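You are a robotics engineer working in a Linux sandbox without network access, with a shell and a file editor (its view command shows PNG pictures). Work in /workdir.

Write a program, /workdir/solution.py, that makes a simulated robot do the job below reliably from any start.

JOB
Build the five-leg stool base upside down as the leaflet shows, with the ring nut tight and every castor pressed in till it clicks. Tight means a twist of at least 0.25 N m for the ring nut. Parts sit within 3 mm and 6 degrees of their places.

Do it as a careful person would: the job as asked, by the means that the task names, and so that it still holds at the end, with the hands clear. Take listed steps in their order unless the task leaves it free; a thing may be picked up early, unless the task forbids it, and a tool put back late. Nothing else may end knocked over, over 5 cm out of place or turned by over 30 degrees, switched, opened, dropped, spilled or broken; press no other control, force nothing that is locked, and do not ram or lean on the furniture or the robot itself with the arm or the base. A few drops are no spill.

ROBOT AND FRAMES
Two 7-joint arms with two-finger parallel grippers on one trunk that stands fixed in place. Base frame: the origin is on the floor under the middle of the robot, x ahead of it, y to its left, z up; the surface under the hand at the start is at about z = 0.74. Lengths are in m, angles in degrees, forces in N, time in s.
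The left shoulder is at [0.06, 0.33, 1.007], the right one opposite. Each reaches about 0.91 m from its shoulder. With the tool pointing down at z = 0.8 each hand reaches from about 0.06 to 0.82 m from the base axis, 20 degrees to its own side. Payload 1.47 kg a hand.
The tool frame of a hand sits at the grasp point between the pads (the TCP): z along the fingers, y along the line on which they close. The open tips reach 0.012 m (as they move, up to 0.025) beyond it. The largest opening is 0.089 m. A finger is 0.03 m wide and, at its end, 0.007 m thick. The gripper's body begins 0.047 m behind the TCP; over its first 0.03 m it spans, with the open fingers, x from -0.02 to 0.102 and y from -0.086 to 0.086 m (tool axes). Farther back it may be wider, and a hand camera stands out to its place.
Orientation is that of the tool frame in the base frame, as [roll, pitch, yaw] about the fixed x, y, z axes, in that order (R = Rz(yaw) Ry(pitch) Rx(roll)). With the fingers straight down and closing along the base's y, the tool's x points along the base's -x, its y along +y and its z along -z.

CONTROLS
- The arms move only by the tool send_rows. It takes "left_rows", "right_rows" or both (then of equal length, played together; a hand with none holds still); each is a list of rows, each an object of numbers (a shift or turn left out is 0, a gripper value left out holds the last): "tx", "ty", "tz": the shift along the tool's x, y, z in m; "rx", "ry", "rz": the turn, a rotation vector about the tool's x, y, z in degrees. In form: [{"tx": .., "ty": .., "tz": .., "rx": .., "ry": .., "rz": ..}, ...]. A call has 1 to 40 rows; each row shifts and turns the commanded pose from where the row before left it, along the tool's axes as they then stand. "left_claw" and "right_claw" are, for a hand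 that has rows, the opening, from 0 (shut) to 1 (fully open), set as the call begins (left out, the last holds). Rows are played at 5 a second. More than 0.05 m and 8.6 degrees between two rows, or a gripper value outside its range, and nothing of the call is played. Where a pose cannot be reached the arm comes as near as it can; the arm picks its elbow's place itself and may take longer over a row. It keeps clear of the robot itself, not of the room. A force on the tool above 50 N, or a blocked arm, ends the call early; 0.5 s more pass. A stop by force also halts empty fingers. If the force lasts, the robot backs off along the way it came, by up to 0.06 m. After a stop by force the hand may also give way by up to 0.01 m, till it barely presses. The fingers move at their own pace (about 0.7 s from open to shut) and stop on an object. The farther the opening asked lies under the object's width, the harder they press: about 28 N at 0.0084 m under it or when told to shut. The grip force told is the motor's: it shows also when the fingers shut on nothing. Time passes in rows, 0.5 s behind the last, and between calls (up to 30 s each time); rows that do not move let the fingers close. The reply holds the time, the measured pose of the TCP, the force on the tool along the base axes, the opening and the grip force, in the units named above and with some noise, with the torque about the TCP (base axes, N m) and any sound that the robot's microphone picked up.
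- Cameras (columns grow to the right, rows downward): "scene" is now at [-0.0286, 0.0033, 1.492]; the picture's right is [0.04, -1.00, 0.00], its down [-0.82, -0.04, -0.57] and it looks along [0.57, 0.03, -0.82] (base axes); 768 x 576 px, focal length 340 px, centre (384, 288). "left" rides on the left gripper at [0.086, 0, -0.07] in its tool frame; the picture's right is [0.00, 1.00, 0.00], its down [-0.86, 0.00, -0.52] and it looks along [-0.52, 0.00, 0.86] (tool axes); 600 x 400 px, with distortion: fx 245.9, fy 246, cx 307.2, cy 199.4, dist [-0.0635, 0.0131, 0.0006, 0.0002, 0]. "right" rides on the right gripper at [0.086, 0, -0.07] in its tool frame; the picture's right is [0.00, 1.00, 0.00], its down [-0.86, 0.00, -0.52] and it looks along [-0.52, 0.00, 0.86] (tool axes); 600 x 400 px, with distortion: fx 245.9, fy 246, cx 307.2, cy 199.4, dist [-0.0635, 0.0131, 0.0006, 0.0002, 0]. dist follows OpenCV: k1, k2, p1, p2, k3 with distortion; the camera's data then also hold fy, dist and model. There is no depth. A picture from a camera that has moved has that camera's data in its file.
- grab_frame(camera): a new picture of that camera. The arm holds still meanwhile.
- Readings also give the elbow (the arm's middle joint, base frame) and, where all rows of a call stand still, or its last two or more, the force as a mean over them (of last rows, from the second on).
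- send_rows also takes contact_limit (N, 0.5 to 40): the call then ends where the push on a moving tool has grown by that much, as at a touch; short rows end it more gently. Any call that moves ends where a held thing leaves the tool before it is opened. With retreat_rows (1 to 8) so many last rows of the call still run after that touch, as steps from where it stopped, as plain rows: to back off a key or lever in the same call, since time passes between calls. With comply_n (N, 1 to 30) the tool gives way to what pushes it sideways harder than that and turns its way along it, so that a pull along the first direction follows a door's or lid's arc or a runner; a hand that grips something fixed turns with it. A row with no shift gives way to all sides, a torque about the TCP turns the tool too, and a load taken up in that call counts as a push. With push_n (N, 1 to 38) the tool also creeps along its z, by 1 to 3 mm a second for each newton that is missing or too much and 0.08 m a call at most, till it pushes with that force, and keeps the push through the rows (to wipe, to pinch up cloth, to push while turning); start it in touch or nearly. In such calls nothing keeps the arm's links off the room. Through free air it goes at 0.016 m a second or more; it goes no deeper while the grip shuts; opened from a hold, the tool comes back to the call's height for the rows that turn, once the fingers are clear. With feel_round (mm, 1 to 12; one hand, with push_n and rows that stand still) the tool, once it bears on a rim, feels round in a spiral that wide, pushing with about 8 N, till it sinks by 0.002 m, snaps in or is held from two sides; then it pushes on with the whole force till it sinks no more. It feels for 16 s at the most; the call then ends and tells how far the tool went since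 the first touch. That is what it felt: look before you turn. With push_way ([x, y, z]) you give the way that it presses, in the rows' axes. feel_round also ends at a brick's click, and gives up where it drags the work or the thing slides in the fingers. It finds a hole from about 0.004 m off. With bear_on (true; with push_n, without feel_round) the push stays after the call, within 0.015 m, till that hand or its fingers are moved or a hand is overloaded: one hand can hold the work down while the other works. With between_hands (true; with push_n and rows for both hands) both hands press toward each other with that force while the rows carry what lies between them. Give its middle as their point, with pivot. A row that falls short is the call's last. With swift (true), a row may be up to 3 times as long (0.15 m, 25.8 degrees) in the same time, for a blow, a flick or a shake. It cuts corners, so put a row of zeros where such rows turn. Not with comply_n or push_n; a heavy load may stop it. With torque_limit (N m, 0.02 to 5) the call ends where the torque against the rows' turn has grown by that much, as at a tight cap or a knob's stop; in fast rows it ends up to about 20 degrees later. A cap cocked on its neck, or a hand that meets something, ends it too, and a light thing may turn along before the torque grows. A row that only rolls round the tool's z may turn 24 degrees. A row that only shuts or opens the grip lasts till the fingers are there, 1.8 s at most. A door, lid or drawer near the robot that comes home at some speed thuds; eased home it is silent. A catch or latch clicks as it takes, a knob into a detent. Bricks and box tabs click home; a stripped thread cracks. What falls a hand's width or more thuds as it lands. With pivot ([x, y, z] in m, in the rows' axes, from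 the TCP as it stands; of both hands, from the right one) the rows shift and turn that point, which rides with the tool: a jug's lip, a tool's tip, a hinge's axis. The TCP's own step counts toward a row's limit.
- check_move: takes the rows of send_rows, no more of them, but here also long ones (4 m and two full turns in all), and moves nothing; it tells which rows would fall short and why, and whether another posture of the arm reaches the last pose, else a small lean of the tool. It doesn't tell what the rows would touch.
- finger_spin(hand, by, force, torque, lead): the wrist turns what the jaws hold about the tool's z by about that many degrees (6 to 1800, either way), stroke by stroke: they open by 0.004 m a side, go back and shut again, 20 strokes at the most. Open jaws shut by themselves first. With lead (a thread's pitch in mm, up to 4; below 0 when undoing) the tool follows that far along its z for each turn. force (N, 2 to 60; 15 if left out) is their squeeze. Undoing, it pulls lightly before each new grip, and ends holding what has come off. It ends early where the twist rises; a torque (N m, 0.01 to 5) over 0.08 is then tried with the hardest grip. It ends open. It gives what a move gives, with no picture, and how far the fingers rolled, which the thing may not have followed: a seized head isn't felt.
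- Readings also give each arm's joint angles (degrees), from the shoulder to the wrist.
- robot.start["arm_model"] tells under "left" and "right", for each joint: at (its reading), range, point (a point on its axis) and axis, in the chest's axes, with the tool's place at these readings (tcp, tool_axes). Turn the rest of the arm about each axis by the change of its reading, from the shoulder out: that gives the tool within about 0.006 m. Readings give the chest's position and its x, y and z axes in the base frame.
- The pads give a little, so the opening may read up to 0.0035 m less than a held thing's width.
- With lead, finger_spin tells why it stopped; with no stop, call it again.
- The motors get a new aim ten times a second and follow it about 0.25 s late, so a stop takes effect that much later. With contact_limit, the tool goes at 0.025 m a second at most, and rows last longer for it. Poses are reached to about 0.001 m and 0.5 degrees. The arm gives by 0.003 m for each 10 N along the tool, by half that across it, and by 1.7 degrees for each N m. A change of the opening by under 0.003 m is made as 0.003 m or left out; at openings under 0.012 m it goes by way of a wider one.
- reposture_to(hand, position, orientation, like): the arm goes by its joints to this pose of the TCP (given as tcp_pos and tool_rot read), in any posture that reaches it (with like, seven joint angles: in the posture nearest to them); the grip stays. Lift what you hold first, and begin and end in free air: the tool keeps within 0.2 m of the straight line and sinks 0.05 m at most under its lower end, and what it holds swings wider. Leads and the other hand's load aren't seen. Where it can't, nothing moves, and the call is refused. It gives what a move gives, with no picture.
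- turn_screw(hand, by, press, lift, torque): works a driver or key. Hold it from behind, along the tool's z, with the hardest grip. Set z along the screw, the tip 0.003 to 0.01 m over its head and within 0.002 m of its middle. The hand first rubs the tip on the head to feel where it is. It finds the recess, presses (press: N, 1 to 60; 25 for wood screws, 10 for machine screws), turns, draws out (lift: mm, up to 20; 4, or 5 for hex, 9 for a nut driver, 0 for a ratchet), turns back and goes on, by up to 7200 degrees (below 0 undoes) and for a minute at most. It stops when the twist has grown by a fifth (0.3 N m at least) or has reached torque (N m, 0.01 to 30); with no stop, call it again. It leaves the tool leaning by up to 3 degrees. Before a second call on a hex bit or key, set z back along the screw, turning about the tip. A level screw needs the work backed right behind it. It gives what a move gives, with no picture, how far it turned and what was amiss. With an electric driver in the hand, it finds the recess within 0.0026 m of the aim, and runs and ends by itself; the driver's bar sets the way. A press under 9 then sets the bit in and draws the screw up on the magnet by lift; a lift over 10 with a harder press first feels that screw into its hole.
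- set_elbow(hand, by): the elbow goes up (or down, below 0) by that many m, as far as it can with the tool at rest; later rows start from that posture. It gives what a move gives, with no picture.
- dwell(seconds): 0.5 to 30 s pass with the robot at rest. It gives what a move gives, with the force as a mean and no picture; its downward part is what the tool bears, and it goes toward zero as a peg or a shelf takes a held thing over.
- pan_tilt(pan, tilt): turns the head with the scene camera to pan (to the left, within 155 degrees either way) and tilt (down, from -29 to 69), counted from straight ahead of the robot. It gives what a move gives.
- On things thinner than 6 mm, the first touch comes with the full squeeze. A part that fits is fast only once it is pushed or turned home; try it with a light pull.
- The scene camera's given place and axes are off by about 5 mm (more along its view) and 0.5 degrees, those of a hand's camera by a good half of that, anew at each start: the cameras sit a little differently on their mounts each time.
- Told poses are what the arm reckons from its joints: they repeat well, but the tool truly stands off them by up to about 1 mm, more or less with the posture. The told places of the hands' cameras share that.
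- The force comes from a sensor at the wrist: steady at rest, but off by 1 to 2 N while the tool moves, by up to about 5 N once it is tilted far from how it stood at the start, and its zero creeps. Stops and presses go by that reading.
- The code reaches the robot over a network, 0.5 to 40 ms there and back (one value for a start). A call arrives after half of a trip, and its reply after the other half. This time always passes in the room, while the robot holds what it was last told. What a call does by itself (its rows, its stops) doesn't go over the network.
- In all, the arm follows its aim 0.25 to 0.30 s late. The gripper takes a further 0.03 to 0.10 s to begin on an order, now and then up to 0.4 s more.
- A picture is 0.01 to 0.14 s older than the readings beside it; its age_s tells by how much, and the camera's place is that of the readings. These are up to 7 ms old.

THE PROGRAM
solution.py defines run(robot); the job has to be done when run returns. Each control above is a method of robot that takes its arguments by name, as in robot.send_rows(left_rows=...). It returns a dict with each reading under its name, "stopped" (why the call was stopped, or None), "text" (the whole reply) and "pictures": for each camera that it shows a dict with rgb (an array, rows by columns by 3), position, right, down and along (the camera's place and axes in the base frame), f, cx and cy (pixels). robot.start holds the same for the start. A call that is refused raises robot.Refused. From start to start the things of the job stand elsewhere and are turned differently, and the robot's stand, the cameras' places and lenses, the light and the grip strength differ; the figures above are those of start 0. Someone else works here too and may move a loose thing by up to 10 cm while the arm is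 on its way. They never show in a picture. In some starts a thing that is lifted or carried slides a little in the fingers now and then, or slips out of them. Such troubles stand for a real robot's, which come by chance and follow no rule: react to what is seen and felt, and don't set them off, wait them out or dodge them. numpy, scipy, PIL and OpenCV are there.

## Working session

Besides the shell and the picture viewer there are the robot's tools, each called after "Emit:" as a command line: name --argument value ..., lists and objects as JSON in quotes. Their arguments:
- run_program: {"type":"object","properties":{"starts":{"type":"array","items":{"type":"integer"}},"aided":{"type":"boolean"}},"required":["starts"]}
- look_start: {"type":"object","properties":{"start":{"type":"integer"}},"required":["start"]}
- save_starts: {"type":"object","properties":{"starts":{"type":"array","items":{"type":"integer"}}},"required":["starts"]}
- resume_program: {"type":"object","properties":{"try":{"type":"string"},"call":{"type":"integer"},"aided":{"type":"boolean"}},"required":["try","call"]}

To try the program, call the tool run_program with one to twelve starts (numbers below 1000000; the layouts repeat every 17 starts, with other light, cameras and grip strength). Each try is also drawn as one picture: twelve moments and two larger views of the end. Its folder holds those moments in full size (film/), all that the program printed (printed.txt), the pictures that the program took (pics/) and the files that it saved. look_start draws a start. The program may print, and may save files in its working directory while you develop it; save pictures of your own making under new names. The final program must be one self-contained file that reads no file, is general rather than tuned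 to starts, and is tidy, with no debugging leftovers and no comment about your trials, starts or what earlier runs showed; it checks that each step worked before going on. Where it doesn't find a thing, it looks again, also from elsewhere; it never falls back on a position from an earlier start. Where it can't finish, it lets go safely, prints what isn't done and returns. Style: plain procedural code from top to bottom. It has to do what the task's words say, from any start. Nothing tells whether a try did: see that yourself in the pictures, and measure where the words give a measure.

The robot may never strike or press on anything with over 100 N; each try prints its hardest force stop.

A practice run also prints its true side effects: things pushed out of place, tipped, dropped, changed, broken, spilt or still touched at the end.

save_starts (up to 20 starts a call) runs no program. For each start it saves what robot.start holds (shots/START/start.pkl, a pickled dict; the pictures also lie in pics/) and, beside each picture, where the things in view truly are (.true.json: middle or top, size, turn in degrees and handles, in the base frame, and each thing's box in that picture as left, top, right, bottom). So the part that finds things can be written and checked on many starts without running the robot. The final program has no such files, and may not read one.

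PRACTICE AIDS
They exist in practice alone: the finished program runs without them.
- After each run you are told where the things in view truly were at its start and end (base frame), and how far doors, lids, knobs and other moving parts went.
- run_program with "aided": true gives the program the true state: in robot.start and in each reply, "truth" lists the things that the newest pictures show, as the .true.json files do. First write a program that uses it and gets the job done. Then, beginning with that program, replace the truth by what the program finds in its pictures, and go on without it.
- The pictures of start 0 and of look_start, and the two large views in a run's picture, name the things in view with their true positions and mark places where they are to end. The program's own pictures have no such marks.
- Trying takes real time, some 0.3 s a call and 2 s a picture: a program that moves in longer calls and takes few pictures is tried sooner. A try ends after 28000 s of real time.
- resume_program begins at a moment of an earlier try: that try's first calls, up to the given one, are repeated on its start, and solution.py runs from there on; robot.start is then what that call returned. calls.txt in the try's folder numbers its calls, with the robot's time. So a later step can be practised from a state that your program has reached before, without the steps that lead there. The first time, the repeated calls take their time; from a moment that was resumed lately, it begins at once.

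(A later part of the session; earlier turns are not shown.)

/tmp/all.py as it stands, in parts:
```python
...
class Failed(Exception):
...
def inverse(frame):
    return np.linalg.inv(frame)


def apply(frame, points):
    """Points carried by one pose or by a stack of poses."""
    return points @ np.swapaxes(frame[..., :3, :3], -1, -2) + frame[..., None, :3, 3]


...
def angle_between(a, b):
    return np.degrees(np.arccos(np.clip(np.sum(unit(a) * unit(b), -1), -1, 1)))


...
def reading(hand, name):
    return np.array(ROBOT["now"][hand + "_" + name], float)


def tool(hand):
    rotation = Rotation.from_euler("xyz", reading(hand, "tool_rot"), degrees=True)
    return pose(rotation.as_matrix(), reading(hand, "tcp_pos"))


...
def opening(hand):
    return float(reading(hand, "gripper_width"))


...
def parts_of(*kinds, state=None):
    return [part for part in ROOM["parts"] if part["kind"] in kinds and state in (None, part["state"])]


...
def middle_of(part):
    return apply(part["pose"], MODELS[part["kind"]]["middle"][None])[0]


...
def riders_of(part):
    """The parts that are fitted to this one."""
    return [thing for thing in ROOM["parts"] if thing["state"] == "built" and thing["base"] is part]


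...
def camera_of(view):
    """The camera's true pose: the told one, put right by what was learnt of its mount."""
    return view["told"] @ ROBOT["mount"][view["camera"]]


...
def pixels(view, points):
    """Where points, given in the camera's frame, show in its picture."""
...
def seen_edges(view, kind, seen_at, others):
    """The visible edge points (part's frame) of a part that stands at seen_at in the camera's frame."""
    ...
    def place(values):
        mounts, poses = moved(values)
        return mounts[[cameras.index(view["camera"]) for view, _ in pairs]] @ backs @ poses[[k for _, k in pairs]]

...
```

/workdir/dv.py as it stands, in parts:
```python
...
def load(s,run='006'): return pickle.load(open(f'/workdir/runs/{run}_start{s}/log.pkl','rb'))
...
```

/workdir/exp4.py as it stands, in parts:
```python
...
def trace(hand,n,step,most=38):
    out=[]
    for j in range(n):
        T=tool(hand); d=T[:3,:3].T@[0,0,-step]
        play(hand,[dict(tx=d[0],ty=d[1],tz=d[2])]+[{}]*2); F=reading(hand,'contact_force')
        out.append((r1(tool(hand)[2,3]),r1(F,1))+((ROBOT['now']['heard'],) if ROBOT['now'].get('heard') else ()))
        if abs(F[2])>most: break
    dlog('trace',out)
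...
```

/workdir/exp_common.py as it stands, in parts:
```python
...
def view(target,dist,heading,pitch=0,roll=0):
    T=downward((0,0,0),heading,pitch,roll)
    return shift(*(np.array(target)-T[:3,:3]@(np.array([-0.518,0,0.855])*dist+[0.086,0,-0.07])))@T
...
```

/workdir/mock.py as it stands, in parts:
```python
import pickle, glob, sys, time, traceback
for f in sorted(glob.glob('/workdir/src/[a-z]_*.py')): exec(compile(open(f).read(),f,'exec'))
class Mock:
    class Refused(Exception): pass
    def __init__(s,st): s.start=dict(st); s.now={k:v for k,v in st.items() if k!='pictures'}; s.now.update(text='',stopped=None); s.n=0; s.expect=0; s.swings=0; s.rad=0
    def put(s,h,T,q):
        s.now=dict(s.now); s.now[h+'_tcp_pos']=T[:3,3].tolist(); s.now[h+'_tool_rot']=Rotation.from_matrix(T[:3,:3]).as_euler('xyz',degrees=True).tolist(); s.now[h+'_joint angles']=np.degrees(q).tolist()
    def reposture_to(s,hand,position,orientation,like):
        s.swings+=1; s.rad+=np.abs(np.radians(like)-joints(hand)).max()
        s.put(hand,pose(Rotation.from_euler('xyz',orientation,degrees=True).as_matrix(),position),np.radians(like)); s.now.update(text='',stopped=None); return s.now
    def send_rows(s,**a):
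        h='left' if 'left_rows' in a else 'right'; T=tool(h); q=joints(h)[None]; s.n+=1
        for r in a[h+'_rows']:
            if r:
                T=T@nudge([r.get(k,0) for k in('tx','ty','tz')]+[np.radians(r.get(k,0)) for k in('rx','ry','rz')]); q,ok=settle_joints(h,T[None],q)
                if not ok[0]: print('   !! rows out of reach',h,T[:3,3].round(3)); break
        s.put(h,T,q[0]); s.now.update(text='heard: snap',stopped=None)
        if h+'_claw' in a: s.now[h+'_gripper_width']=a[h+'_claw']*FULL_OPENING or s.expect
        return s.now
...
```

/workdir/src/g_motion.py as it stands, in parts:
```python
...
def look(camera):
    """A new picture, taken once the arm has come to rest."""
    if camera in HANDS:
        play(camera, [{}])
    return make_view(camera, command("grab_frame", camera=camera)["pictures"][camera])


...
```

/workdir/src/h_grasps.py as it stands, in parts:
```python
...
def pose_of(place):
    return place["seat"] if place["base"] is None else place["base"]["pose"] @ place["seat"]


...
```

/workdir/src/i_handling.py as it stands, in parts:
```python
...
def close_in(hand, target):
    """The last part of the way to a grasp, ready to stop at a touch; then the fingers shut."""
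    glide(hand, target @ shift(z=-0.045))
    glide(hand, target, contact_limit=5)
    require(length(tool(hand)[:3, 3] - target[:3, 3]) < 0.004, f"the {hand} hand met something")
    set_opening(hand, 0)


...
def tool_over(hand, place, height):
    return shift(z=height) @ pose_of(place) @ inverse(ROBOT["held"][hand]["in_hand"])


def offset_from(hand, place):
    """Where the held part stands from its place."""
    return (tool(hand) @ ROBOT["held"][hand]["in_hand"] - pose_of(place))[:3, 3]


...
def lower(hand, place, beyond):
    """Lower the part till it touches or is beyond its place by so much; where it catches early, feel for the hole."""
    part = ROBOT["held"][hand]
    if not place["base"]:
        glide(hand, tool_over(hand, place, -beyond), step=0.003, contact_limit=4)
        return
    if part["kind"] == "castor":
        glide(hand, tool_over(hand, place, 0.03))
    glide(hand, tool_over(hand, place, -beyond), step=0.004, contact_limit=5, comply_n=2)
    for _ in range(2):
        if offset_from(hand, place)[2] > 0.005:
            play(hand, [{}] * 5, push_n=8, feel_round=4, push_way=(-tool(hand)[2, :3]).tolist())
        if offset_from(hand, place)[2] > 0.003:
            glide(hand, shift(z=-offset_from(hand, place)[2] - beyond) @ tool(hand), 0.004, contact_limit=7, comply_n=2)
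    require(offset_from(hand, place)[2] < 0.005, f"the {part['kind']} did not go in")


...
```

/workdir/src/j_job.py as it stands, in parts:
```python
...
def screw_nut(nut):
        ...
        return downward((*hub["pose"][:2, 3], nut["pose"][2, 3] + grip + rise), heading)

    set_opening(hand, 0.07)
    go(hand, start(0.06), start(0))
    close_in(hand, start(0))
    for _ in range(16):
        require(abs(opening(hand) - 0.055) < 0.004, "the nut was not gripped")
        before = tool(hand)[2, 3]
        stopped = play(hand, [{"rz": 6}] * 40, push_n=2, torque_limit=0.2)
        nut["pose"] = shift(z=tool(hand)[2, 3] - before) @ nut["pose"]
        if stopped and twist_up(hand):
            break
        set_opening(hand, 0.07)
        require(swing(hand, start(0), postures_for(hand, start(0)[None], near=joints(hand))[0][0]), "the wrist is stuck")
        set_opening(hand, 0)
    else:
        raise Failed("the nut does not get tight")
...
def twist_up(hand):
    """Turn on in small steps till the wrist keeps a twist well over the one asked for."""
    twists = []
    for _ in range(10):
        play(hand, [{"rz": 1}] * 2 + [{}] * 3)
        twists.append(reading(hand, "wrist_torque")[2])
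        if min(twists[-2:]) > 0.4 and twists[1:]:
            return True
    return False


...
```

```bash
cd /workdir; (OMP_NUM_THREADS=1 python3 mock.py 0 2 3 5 7 > v/a.txt 2>&1 &  OMP_NUM_THREADS=1 python3 mock.py 8 11 12 13 14 > v/b.txt 2>&1; wait); cat v/a.txt v/b.txt | grep -v 'fit cost 0.[0-5] lean [0-9]* -> .* cost [01].[05]$'
```

```text
===== 0 front 0.24 wall -0.565 {'tray': 1, 'board': 1, 'hub': 1, 'plate': 1, 'nut': 1, 'leg': 5, 'insert': 5, 'castor': 5}
   pick left leg at [0.3  0.4  0.75] fit cost 0.6 lean 0 -> hub [0.52 0.04 0.74] lean 0 cost 0.0
  steady left  steady right  steady left  steady right  steady right
   pick right castor at [ 0.47 -0.43  0.75] fit cost 1.2 lean 13 -> leg [ 0.7  -0.06  0.76] lean 15 cost 0.0
   pick right castor at [ 0.55 -0.43  0.75] fit cost 1.0 lean 3 -> leg [0.25 0.04 0.76] lean 0 cost 0.0

Traceback (most recent call last):
  File "/workdir/src/i_handling.py", line 162, in bring
    make_room(part, goals)
    ~~~~~~~~~^^^^^^^^^^^^^
  File "/workdir/src/i_handling.py", line 181, in make_room
    require(min(gaps, default=1) < 0.035, f"the {part['kind']} is out of reach")
    ~~~~~~~^^^^^^^^^^^^^^^^^^^^^^^^^^^^^^^^^^^^^^^^^^^^^^^^^^^^^^^^^^^^^^^^^^^^^
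  File "/workdir/src/a_geometry.py", line 22, in require
    raise Failed(trouble)
Failed: the castor is out of reach
total cpu 21 rows calls 210 swings 57 rad 86
===== 2 front 0.24 wall -0.515 {'tray': 1, 'board': 1, 'hub': 1, 'plate': 1, 'nut': 1, 'leg': 5, 'insert': 5, 'castor': 5}
  steady right  steady left  steady left  steady right  steady left
   pick left insert at [0.26 0.66 0.76] fit cost 0.2 lean 68
Traceback (most recent call last):
  File "/workdir/src/i_handling.py", line 59, in pick
    go(hand, target @ shift(z=-0.075), target)
    ~~^^^^^^^^^^^^^^^^^^^^^^^^^^^^^^^^^^^^^^^^
  File "/workdir/src/g_motion.py", line 134, in go
    require(travel(hand, target, then), f"there is no free way for the {hand} arm")
    ~~~~~~~^^^^^^^^^^^^^^^^^^^^^^^^^^^^^^^^^^^^^^^^^^^^^^^^^^^^^^^^^^^^^^^^^^^^^^^^
  File "/workdir/src/a_geometry.py", line 22, in require
    raise Failed(trouble)
Failed: there is no free way for the left arm
total cpu 16 rows calls 137 swings 41 rad 71
===== 3 front 0.34 wall -0.565 {'tray': 1, 'board': 1, 'hub': 1, 'plate': 1, 'nut': 1, 'leg': 5, 'insert': 5, 'castor': 5}
   pick left leg at [0.74 0.35 0.75] fit cost 0.6 lean 15 -> hub [0.59 0.12 0.74] lean 15 cost 0.0
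  steady right  steady left  steady left  steady left  steady left
   pick right insert at [ 0.73 -0.37  0.75] fit cost 0.0 lean 0 -> None [ 0.41 -0.14  0.74] lean 0 cost 3.0
   pick right castor at [ 0.49 -0.43  0.75] fit cost 0.5 lean 8 -> leg [ 0.36 -0.02  0.77] lean 30 cost 3.0
      cpu 7.5
   pick right castor at [ 0.57 -0.43  0.75] fit cost 1.0 lean 2 -> leg [ 0.36 -0.02  0.77] lean 0 cost 4.7
      cpu 6.9
   pick right castor at [ 0.66 -0.43  0.75] fit cost 1.0 lean 3 -> leg [0.36 0.26 0.76] lean 0 cost 0.0

Traceback (most recent call last):
  File "/workdir/src/i_handling.py", line 162, in bring
    make_room(part, goals)
    ~~~~~~~~~^^^^^^^^^^^^^
  File "/workdir/src/i_handling.py", line 181, in make_room
    require(min(gaps, default=1) < 0.035, f"the {part['kind']} is out of reach")
    ~~~~~~~^^^^^^^^^^^^^^^^^^^^^^^^^^^^^^^^^^^^^^^^^^^^^^^^^^^^^^^^^^^^^^^^^^^^^
  File "/workdir/src/a_geometry.py", line 22, in require
    raise Failed(trouble)
Failed: the castor is out of reach
total cpu 37 rows calls 231 swings 63 rad 112
===== 5 front 0.39 wall -0.565 {'tray': 1, 'board': 1, 'hub': 1, 'plate': 1, 'nut': 1, 'leg': 5, 'insert': 5, 'castor': 5}
   pick left leg at [0.43 0.32 0.74] fit cost 0.6 lean 0 -> hub [0.61 0.14 0.74] lean 0 cost 0.0
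   pick left leg at [0.78 0.55 0.76] carry cost 0.6 lean 39 -> None [ 0.47 -0.17  0.74] lean 45 cost 3.5
  steady left
Traceback (most recent call last):
  File "/workdir/mock.py", line 35, in steady
    def steady(*a): ROBOT['link'].expect=.03; r=_st(*a); ROBOT['link'].expect=.055; return r
                                                ~~~^^^^
  File "/workdir/src/j_job.py", line 216, in steady
    require(np.isfinite(cost.min()), "a leg cannot be held")
    ~~~~~~~^^^^^^^^^^^^^^^^^^^^^^^^^^^^^^^^^^^^^^^^^^^^^^^^^
  File "/workdir/src/a_geometry.py", line 22, in require
    raise Failed(trouble)
Failed: a leg cannot be held
total cpu 14 rows calls 102 swings 33 rad 53
===== 7 front 0.39 wall -0.515 {'tray': 1, 'board': 1, 'hub': 1, 'plate': 1, 'nut': 1, 'leg': 5, 'insert': 5, 'castor': 5}
   pick left leg at [0.92 0.68 0.74] carry cost 0.6 lean 41 -> None [0.57 0.07 0.74] lean 45 cost 3.6
   pick left leg at [0.57 0.07 0.74] fit cost 0.6 lean 0 -> hub [0.64 0.16 0.74] lean 0 cost 0.0

Traceback (most recent call last):
  File "/workdir/mock.py", line 35, in steady
    def steady(*a): ROBOT['link'].expect=.03; r=_st(*a); ROBOT['link'].expect=.055; return r
                                                ~~~^^^^
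  File "/workdir/src/j_job.py", line 216, in steady
    require(np.isfinite(cost.min()), "a leg cannot be held")
    ~~~~~~~^^^^^^^^^^^^^^^^^^^^^^^^^^^^^^^^^^^^^^^^^^^^^^^^^
  File "/workdir/src/a_geometry.py", line 22, in require
    raise Failed(trouble)
Failed: a leg cannot be held
total cpu 15 rows calls 96 swings 32 rad 45
===== 8 front 0.333 wall -0.627 {'tray': 1, 'board': 1, 'hub': 1, 'plate': 1, 'nut': 1, 'leg': 5, 'insert': 5, 'castor': 5}

Traceback (most recent call last):
  File "/workdir/mock.py", line 35, in steady
    def steady(*a): ROBOT['link'].expect=.03; r=_st(*a); ROBOT['link'].expect=.055; return r
                                                ~~~^^^^
  File "/workdir/src/j_job.py", line 216, in steady
    require(np.isfinite(cost.min()), "a leg cannot be held")
    ~~~~~~~^^^^^^^^^^^^^^^^^^^^^^^^^^^^^^^^^^^^^^^^^^^^^^^^^
  File "/workdir/src/a_geometry.py", line 22, in require
    raise Failed(trouble)
Failed: a leg cannot be held
total cpu 9 rows calls 86 swings 24 rad 40
===== 11 front 0.199 wall -0.581 {'tray': 1, 'board': 1, 'hub': 1, 'plate': 1, 'nut': 1, 'leg': 5, 'insert': 5, 'castor': 5}
   pick left leg at [0.3  0.36 0.75] fit cost 0.6 lean 0 -> hub [0.48 0.02 0.74] lean 0 cost 0.0
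  steady left  steady right  steady left  steady right  steady right

Traceback (most recent call last):
  File "/workdir/src/i_handling.py", line 162, in bring
    make_room(part, goals)
    ~~~~~~~~~^^^^^^^^^^^^^
  File "/workdir/src/i_handling.py", line 181, in make_room
    require(min(gaps, default=1) < 0.035, f"the {part['kind']} is out of reach")
    ~~~~~~~^^^^^^^^^^^^^^^^^^^^^^^^^^^^^^^^^^^^^^^^^^^^^^^^^^^^^^^^^^^^^^^^^^^^^
  File "/workdir/src/a_geometry.py", line 22, in require
    raise Failed(trouble)
Failed: the castor is out of reach
total cpu 23 rows calls 210 swings 56 rad 99
===== 12 front 0.39 wall -0.615 {'tray': 1, 'board': 1, 'hub': 1, 'plate': 1, 'nut': 1, 'leg': 5, 'insert': 5, 'castor': 5}

Traceback (most recent call last):
  File "/workdir/src/i_handling.py", line 162, in bring
    make_room(part, goals)
    ~~~~~~~~~^^^^^^^^^^^^^
  File "/workdir/src/i_handling.py", line 181, in make_room
    require(min(gaps, default=1) < 0.035, f"the {part['kind']} is out of reach")
    ~~~~~~~^^^^^^^^^^^^^^^^^^^^^^^^^^^^^^^^^^^^^^^^^^^^^^^^^^^^^^^^^^^^^^^^^^^^^
  File "/workdir/src/a_geometry.py", line 22, in require
    raise Failed(trouble)
Failed: the leg is out of reach
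total cpu 11 rows calls 50 swings 16 rad 22
===== 13 front 0.29 wall -0.515 {'tray': 1, 'board': 1, 'hub': 1, 'plate': 1, 'nut': 1, 'leg': 5, 'insert': 5, 'castor': 5}
   pick left leg at [0.89 0.44 0.74] carry cost 0.1 lean 9 -> None [0.74 0.   0.74] lean 15 cost 3.0
  steady right  steady left  steady left  steady right  steady left
   pick left insert at [ 0.35 -0.31  0.75] fit cost 0.0 lean 0
Traceback (most recent call last):
  File "/workdir/src/i_handling.py", line 59, in pick
    go(hand, target @ shift(z=-0.075), target)
    ~~^^^^^^^^^^^^^^^^^^^^^^^^^^^^^^^^^^^^^^^^
  File "/workdir/src/g_motion.py", line 134, in go
    require(travel(hand, target, then), f"there is no free way for the {hand} arm")
    ~~~~~~~^^^^^^^^^^^^^^^^^^^^^^^^^^^^^^^^^^^^^^^^^^^^^^^^^^^^^^^^^^^^^^^^^^^^^^^^
  File "/workdir/src/a_geometry.py", line 22, in require
    raise Failed(trouble)
Failed: there is no free way for the left arm
total cpu 20 rows calls 167 swings 47 rad 75
===== 14 front 0.372 wall -0.513 {'tray': 1, 'board': 1, 'hub': 1, 'plate': 1, 'nut': 1, 'leg': 5, 'insert': 5, 'castor': 5}
   pick left leg at [0.9  0.41 0.74] carry cost 2.9 lean 21 (turned 28 -> lean in part 0) -> None [0.8  0.42 0.75] lean 15 cost 3.4
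  steady right  steady left  steady right  steady left
Traceback (most recent call last):
  File "/workdir/mock.py", line 35, in steady
    def steady(*a): ROBOT['link'].expect=.03; r=_st(*a); ROBOT['link'].expect=.055; return r
                                                ~~~^^^^
  File "/workdir/src/j_job.py", line 216, in steady
    require(np.isfinite(cost.min()), "a leg cannot be held")
    ~~~~~~~^^^^^^^^^^^^^^^^^^^^^^^^^^^^^^^^^^^^^^^^^^^^^^^^^
  File "/workdir/src/a_geometry.py", line 22, in require
    raise Failed(trouble)
Failed: a leg cannot be held
total cpu 14 rows calls 120 swings 35 rad 51
```

```bash
cd /workdir; cat > dev_common.py <<'EOF'
import pickle, json, glob, sys, time, os, traceback
for f in sorted(glob.glob(SRC+'/[a-z]_*.py')): exec(compile(open(f).read(),f,'exec'))
DEV={'calls':0,'pics':0,'log':open('dev.txt','w',1),'t0':time.time()}
def dlog(*a): print(f"[{DEV['calls']} t{ROBOT['now']['t']:.0f}]",*a,file=DEV['log'])
def r1(x,k=1000): return np.round(np.asarray(x)*k,1).tolist()
def six(T): return r1(T[:3,3])+r1(Rotation.from_matrix(T[:3,:3]).as_rotvec(degrees=True),1)
def dsix(A,B): return r1(B[:3,3]-A[:3,3])+r1(Rotation.from_matrix(B[:3,:3]@A[:3,:3].T).as_rotvec(degrees=True),1)
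_command=command
def command(name,**a):
    DEV['calls']+=1
    try: r=_command(name,**a)
    except ROBOT['link'].Refused as e: dlog('    REFUSED',name,str(e)[:200]); raise
    if name=='grab_frame':
        DEV['pic']=r['pictures'][a['camera']]; DEV['truth']=r.get('truth'); return r
    h=a.get('hand') or ('left' if 'left_rows' in a else 'right')
    extra={k:(np.round(v,2).tolist()) for k,v in a.items() if not k.endswith('rows') and k not in('hand','like','position','orientation')}
    txt=' | '.join(l for l in r['text'].split('\n') if not l.startswith(('left','right','t:','chest','head ')))
    if r.get('stopped') or name not in('send_rows','reposture_to') or any(k in a for k in('contact_limit','push_n','comply_n','torque_limit')) or 'heard' in r['text'] or 'short' in txt:
        dlog('     ',name if name!='send_rows' else '',h,extra,'F',r1(reading(h,'contact_force'),1),'w',r1(opening(h)),'z',r1(tool(h)[2,3]),'Tz',reading(h,'wrist_torque')[2],txt[:200])
    if name=='reposture_to':
        d=np.abs(np.array(a['like'])-reading(h,'joint angles')).max()
        if d>8: dlog('      POSTURE off by',round(d),h,r1(a['like'],1),r1(reading(h,'joint angles'),1))
    return r
_make_view=make_view
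def make_view(camera,picture):
    v=_make_view(camera,picture); v['call']=DEV['calls']; return v
def gam(rgb,g=0.7): return (255*(rgb[:,:,::-1]/255.)**g).astype(np.uint8)
def shot(view,parts,name='',s=1.5):
    im=cv2.resize(gam(view['rgb']),None,fx=s,fy=s,interpolation=cv2.INTER_CUBIC); cam=camera_of(view)
    for k,part in enumerate(parts):
        T=inverse(cam)@part['pose']; pts,_=seen_edges(view,part['kind'],T,[p for p in parts if p is not part])
        for u in (pixels(view,apply(T,pts))+.5)*s-.5: cv2.circle(im,(int(u[0]*8),int(u[1]*8)),6,((0,0,255),(0,255,0),(255,0,0))[min(k,2)],-1,cv2.LINE_AA,3)
    cv2.putText(im,f"{view['call']} {name}",(5,20),0,.7,(0,255,255),2); cv2.imwrite(f"o{view['call']:04d}{name}.jpg",im)
def slim(v): return {k:x for k,x in v.items() if k not in('paints','slopes')}
def fat(v):
    smooth=cv2.GaussianBlur(v['rgb'].astype(np.float32),(0,0),0.7); v['slopes']=[np.rint(cv2.Sobel(smooth,cv2.CV_32F,dx,1-dx,scale=2)).astype(np.int16) for dx in (1,0)]; return v
def state(): return (DEV['calls'],ROOM,{k:ROBOT[k] for k in ROBOT if k not in('link','now')},{k:x for k,x in ROBOT['now'].items() if k not in('pictures','truth')})
def checkpoint(name): pickle.dump(state(),open(f'ck_{name}.pkl','wb'))
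def restore(robot,path):
    n,room,rob,_=pickle.load(open(path,'rb')); DEV['calls']=n; ROOM.update(room); ROBOT.update(rob); ROBOT['link']=robot; ROBOT['now']=robot.start
def case(name,part,views): pickle.dump((state(),[k for k,p in enumerate(ROOM['parts']) if p is part],[slim(v) for v in views]),open(f"c{DEV['calls']:04d}{name}.pkl",'wb'))
_refit=refit
def refit(*a,**k):
    r=_refit(*a,**k); DEV['shares'].append(round(r['share'],2)); return r
DEV['shares']=[]
_see=see
def see(part,views,*a,**k):
    DEV['shares']=[]; T=part['pose']; case('see',part,views); ok=_see(part,views,*a,**k)
    dlog('    see',part['kind'],ok,DEV['shares'][:8],dsix(T,part['pose']))
    if views: shot(views[0],[part]+riders_of(part)+[p for p in ROBOT['held'].values() if p is not part],'see')
    return ok
_see_held=see_held
def see_held(hand,view):
    DEV['shares']=[]; p=ROBOT['held'][hand]; T=p['gripped']; case('held',p,[view])
    try: return _see_held(hand,view)
    finally: dlog('    held',p['kind'],DEV['shares'][:1],max(DEV['shares']),dsix(T,p['in_hand']),'w',r1(opening(hand))); shot(view,[p],'held')
_hos=height_over_seat
def height_over_seat(hand,part,place):
    DEV['shares']=[]; r=_hos(hand,part,place); dlog('    height',part['kind'],None if r is None else r1(r),DEV['shares']); return r
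_pick=pick
def pick(hand,part,grasp):
    T=part['pose']@grasp['pose']; dlog('  pick',hand,part['kind'],six(part['pose']),grasp['use'],'cost %.1f lean %.0f'%(grasp['cost'],angle_between(T[:3,2],-Z))); _pick(hand,part,grasp); dlog('    picked w',r1(opening(hand)))
_line_up=line_up
def line_up(hand,place):
    T=tool_over(hand,place,0); dlog('  line_up',(place['base'] or {}).get('kind'),r1(pose_of(place)[:3,3]),'lean %.0f cost %.1f'%(angle_between(T[:3,2],-Z),place['cost'])); _line_up(hand,place); dlog('    offset',r1(offset_from(hand,place)))
_lower=lower
def lower(hand,place,*a):
    try: _lower(hand,place,*a)
    finally: dlog('    lowered',r1(offset_from(hand,place)))
def traced(name):
    f=globals()[name]
    def g(*a,**k):
        if name[:4] in('fit_','set_','star','scre','stra'): checkpoint(f"{DEV['calls']:04d}{name}")
        dlog(name.upper(),*[x['kind'] for x in a if isinstance(x,dict) and 'kind' in x],'real %.0f cpu %.0f'%(time.time()-DEV['t0'],time.process_time()))
        try: return f(*a,**k)
        except Failed as e: dlog('FAILED',name,e); raise
    globals()[name]=g
for name in 'survey set_hub fit_leg fit_plate start_nut screw_nut straighten_legs fit_insert fit_castor recover hunt make_room put_aside steady press_down give_up'.split():
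    if name in globals(): traced(name)
_survey=survey
def survey():
    _survey(); dlog('room',r1([ROOM['front'],ROOM['wall']]),six(ROOM['leaflet']),[six(m) for m in ROBOT['mount'].values()])
    for k in COUNTS: dlog('  ',k,*[f"{r1(middle_of(p))}/{p['share']:.2f}{'F'*p['firm']}" for p in parts_of(k)])
_see_stool=see_stool
def see_stool():
    DEV['shares']=[]; r=_see_stool(); dlog('    stool',[dsix(f,l['pose'])[5] for l,f in r],DEV['shares']); return r
_run=run
def run(robot):
    try: _run(robot)
    except Exception: dlog(traceback.format_exc()); print(traceback.format_exc()[-400:])
    dlog('END real %.0f cpu %.0f'%(time.time()-DEV['t0'],time.process_time()))
EOF
cat > solution.py <<'EOF'
SRC='/workdir/src'
exec(open('/workdir/dev_common.py').read())
EOF
```

```text
(no output)
```

Emit:
run_program --starts '[1,16,6]'

```text
start 1: the program ran to its end; ended at 472 s after 348 calls; force stops 0; side effects: none; picture: runs/017_start1/film.png
truly, at the start (base frame, m): slotted hub middle [0.469, 0.121, 0.777], turned 106.0 degrees; locking plate middle [0.565, -0.272, 0.768], turned -90.0 degrees; base leg middle [0.305, 0.474, 0.775], turned 64.0 degrees; socket insert middle [0.307, -0.358, 0.767], turned -90.0 degrees; base leg middle [0.403, 0.516, 0.775], turned 85.0 degrees; socket insert middle [0.365, -0.361, 0.767], turned 93.0 degrees; base leg middle [0.453, 0.433, 0.775], turned 89.0 degrees; socket insert middle [0.454, -0.363, 0.767], turned 111.0 degrees; base leg middle [0.569, 0.471, 0.775], turned -81.0 degrees; socket insert middle [0.547, -0.371, 0.767], turned -68.0 degrees; base leg middle [0.654, 0.496, 0.775], turned 85.0 degrees; socket insert middle [0.695, -0.19, 0.755], turned -134.0 degrees; ring nut middle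 [0.35, -0.162, 0.749], turned 53.0 degrees; grey castor middle [0.311, -0.428, 0.796], turned 0.0 degrees; grey castor middle [0.395, -0.428, 0.796], turned 0.0 degrees; grey castor middle [0.479, -0.428, 0.796], turned 0.0 degrees
truly, at the end (base frame, m): slotted hub middle [0.476, 0.062, 0.777], turned -120.0 degrees; locking plate middle [0.565, -0.272, 0.768], turned -90.0 degrees; base leg middle [0.621, 0.32, 0.763], turned 0.0 degrees; socket insert middle [0.307, -0.358, 0.767], turned -90.0 degrees; base leg middle [0.419, 0.191, 0.763], turned 114.0 degrees; socket insert middle [0.365, -0.361, 0.767], turned 93.0 degrees; base leg middle [0.446, -0.078, 0.763], turned -102.0 degrees; socket insert middle [0.454, -0.363, 0.767], turned 111.0 degrees; base leg middle [0.335, 0.047, 0.763], turned -174.0 degrees; socket insert middle [0.547, -0.371, 0.767], turned -68.0 degrees; base leg middle [0.582, 0.156, 0.763], turned 42.0 degrees; socket insert middle [0.695, -0.19, 0.755], turned -134.0 degrees; ring nut middle [0.35, -0.162, 0.749], turned 53.0 degrees; grey castor middle [0.311, -0.428, 0.796], turned 0.0 degrees; grey castor middle [0.395, -0.428, 0.796], turned 0.0 degrees; grey castor middle [0.479, -0.428, 0.796], turned 0.0 degrees
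Trying again: the hub has moved.
Trying again: the hub has moved.
Trying again: the hub has moved.
Trying again: the hub has moved.
Trying again: the hub has moved.
Trying again: the hub has moved.
Not done: the leg could not be fitted.

start 16: the program ran to its end; ended at 1043 s after 574 calls; force stops 0; side effects: none; picture: runs/017_start16/film.png
truly, at the start (base frame, m): slotted hub middle [0.542, 0.199, 0.777], turned -167.0 degrees; locking plate middle [0.616, -0.221, 0.768], turned -89.0 degrees; base leg middle [0.361, 0.482, 0.775], turned 92.0 degrees; socket insert middle [0.389, -0.327, 0.767], turned -88.0 degrees; base leg middle [0.445, 0.485, 0.775], turned 92.0 degrees; socket insert middle [0.471, -0.31, 0.767], turned 24.0 degrees; base leg middle [0.538, 0.477, 0.775], turned 87.0 degrees; socket insert middle [0.528, -0.309, 0.767], turned -89.0 degrees; base leg middle [0.612, 0.491, 0.775], turned 92.0 degrees; socket insert middle [0.569, -0.303, 0.767], turned 91.0 degrees; base leg middle [0.696, 0.494, 0.775], turned 92.0 degrees; socket insert middle [0.696, -0.305, 0.767], turned -89.0 degrees; ring nut middle [0.325, -0.099, 0.749], turned 175.0 degrees; grey castor middle [0.366, -0.383, 0.796], turned 2.0 degrees; grey castor middle [0.45, -0.381, 0.796], turned 2.0 degrees; grey castor middle [0.53, -0.389, 0.791], turned 54.0 degrees
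truly, at the end (base frame, m): slotted hub middle [0.523, 0.089, 0.777], turned 4.0 degrees; locking plate middle [0.523, 0.09, 0.794], turned -152.0 degrees; base leg middle [0.613, -0.02, 0.763], turned -50.0 degrees; socket insert middle [0.389, -0.327, 0.767], turned -88.0 degrees; base leg middle [0.386, 0.124, 0.763], turned 166.0 degrees; socket insert middle [0.471, -0.31, 0.767], turned 24.0 degrees; base leg middle [0.656, 0.14, 0.763], turned 21.0 degrees; socket insert middle [0.528, -0.309, 0.767], turned -88.0 degrees; base leg middle [0.513, 0.231, 0.763], turned 94.0 degrees; socket insert middle [0.743, 0.173, 0.771], turned -130.0 degrees; base leg middle [0.448, -0.03, 0.763], turned -122.0 degrees; socket insert middle [0.344, -0.201, 0.767], turned 180.0 degrees; ring nut middle [0.523, 0.089, 0.811], turned -168.0 degrees; grey castor middle [0.366, -0.383, 0.796], turned 2.0 degrees; grey castor middle [0.45, -0.381, 0.796], turned 2.0 degrees; grey castor middle [0.53, -0.389, 0.791], turned 54.0 degrees
Trying again: the insert is not in its socket.
Trying again: the insert did not go in.
Trying again: the insert did not go in.
Trying again: the insert did not go in.
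Trying again: the insert did not go in.
Trying again: the insert did not go in.
Not done: the insert could not be fitted.

start 6: the program ran to its end; ended at 1291 s after 785 calls; force stops 0; side effects: none; picture: runs/017_start6/film.png
truly, at the start (base frame, m): slotted hub middle [0.641, 0.149, 0.777], turned 55.0 degrees; locking plate middle [0.675, -0.222, 0.768], turned -90.0 degrees; base leg middle [0.482, 0.354, 0.763], turned 148.0 degrees; socket insert middle [0.417, -0.308, 0.767], turned -90.0 degrees; base leg middle [0.501, 0.555, 0.775], turned 90.0 degrees; socket insert middle [0.501, -0.308, 0.767], turned -90.0 degrees; base leg middle [0.585, 0.555, 0.775], turned 90.0 degrees; socket insert middle [0.55, -0.328, 0.767], turned -90.0 degrees; base leg middle [0.669, 0.555, 0.775], turned 90.0 degrees; socket insert middle [0.631, -0.325, 0.767], turned 20.0 degrees; base leg middle [0.819, 0.435, 0.763], turned 63.0 degrees; socket insert middle [0.767, -0.274, 0.767], turned 135.0 degrees; ring nut middle [0.458, -0.208, 0.761], turned 1.0 degrees; grey castor middle [0.421, -0.378, 0.796], turned 0.0 degrees; grey castor middle [0.505, -0.378, 0.796], turned 0.0 degrees; grey castor middle [0.589, -0.378, 0.796], turned 0.0 degrees
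truly, at the end (base frame, m): slotted hub middle [0.546, 0.16, 0.777], turned -86.0 degrees; locking plate middle [0.547, 0.16, 0.794], turned -50.0 degrees; base leg middle [0.437, 0.07, 0.763], turned -140.0 degrees; socket insert middle [0.417, -0.308, 0.767], turned -90.0 degrees; base leg middle [0.427, 0.236, 0.763], turned 148.0 degrees; socket insert middle [0.611, 0.386, 0.771], turned -131.0 degrees; base leg middle [0.598, 0.028, 0.763], turned -68.0 degrees; socket insert middle [0.55, -0.328, 0.767], turned -90.0 degrees; base leg middle [0.585, 0.297, 0.763], turned 73.0 degrees; socket insert middle [0.397, -0.122, 0.755], turned 0.0 degrees; base leg middle [0.688, 0.169, 0.763], turned 4.0 degrees; socket insert middle [0.767, -0.274, 0.767], turned 135.0 degrees; ring nut middle [0.546, 0.16, 0.811], turned -80.0 degrees; grey castor middle [0.421, -0.378, 0.796], turned 0.0 degrees; grey castor middle [0.505, -0.378, 0.796], turned 0.0 degrees; grey castor middle [0.589, -0.378, 0.796], turned 0.0 degrees
Trying again: the leg slipped out.
Trying again: the hub has moved.
Trying again: the plate is not where it was.
Trying again: the insert is not in its socket.
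Trying again: a insert is not to be found.
Trying again: the insert did not go in.
Trying again: the insert did not go in.
Trying again: the insert did not go in.
Trying again: the insert did not go in.
Trying again: the insert did not go in.
Not done: the insert could not be fitted.
```

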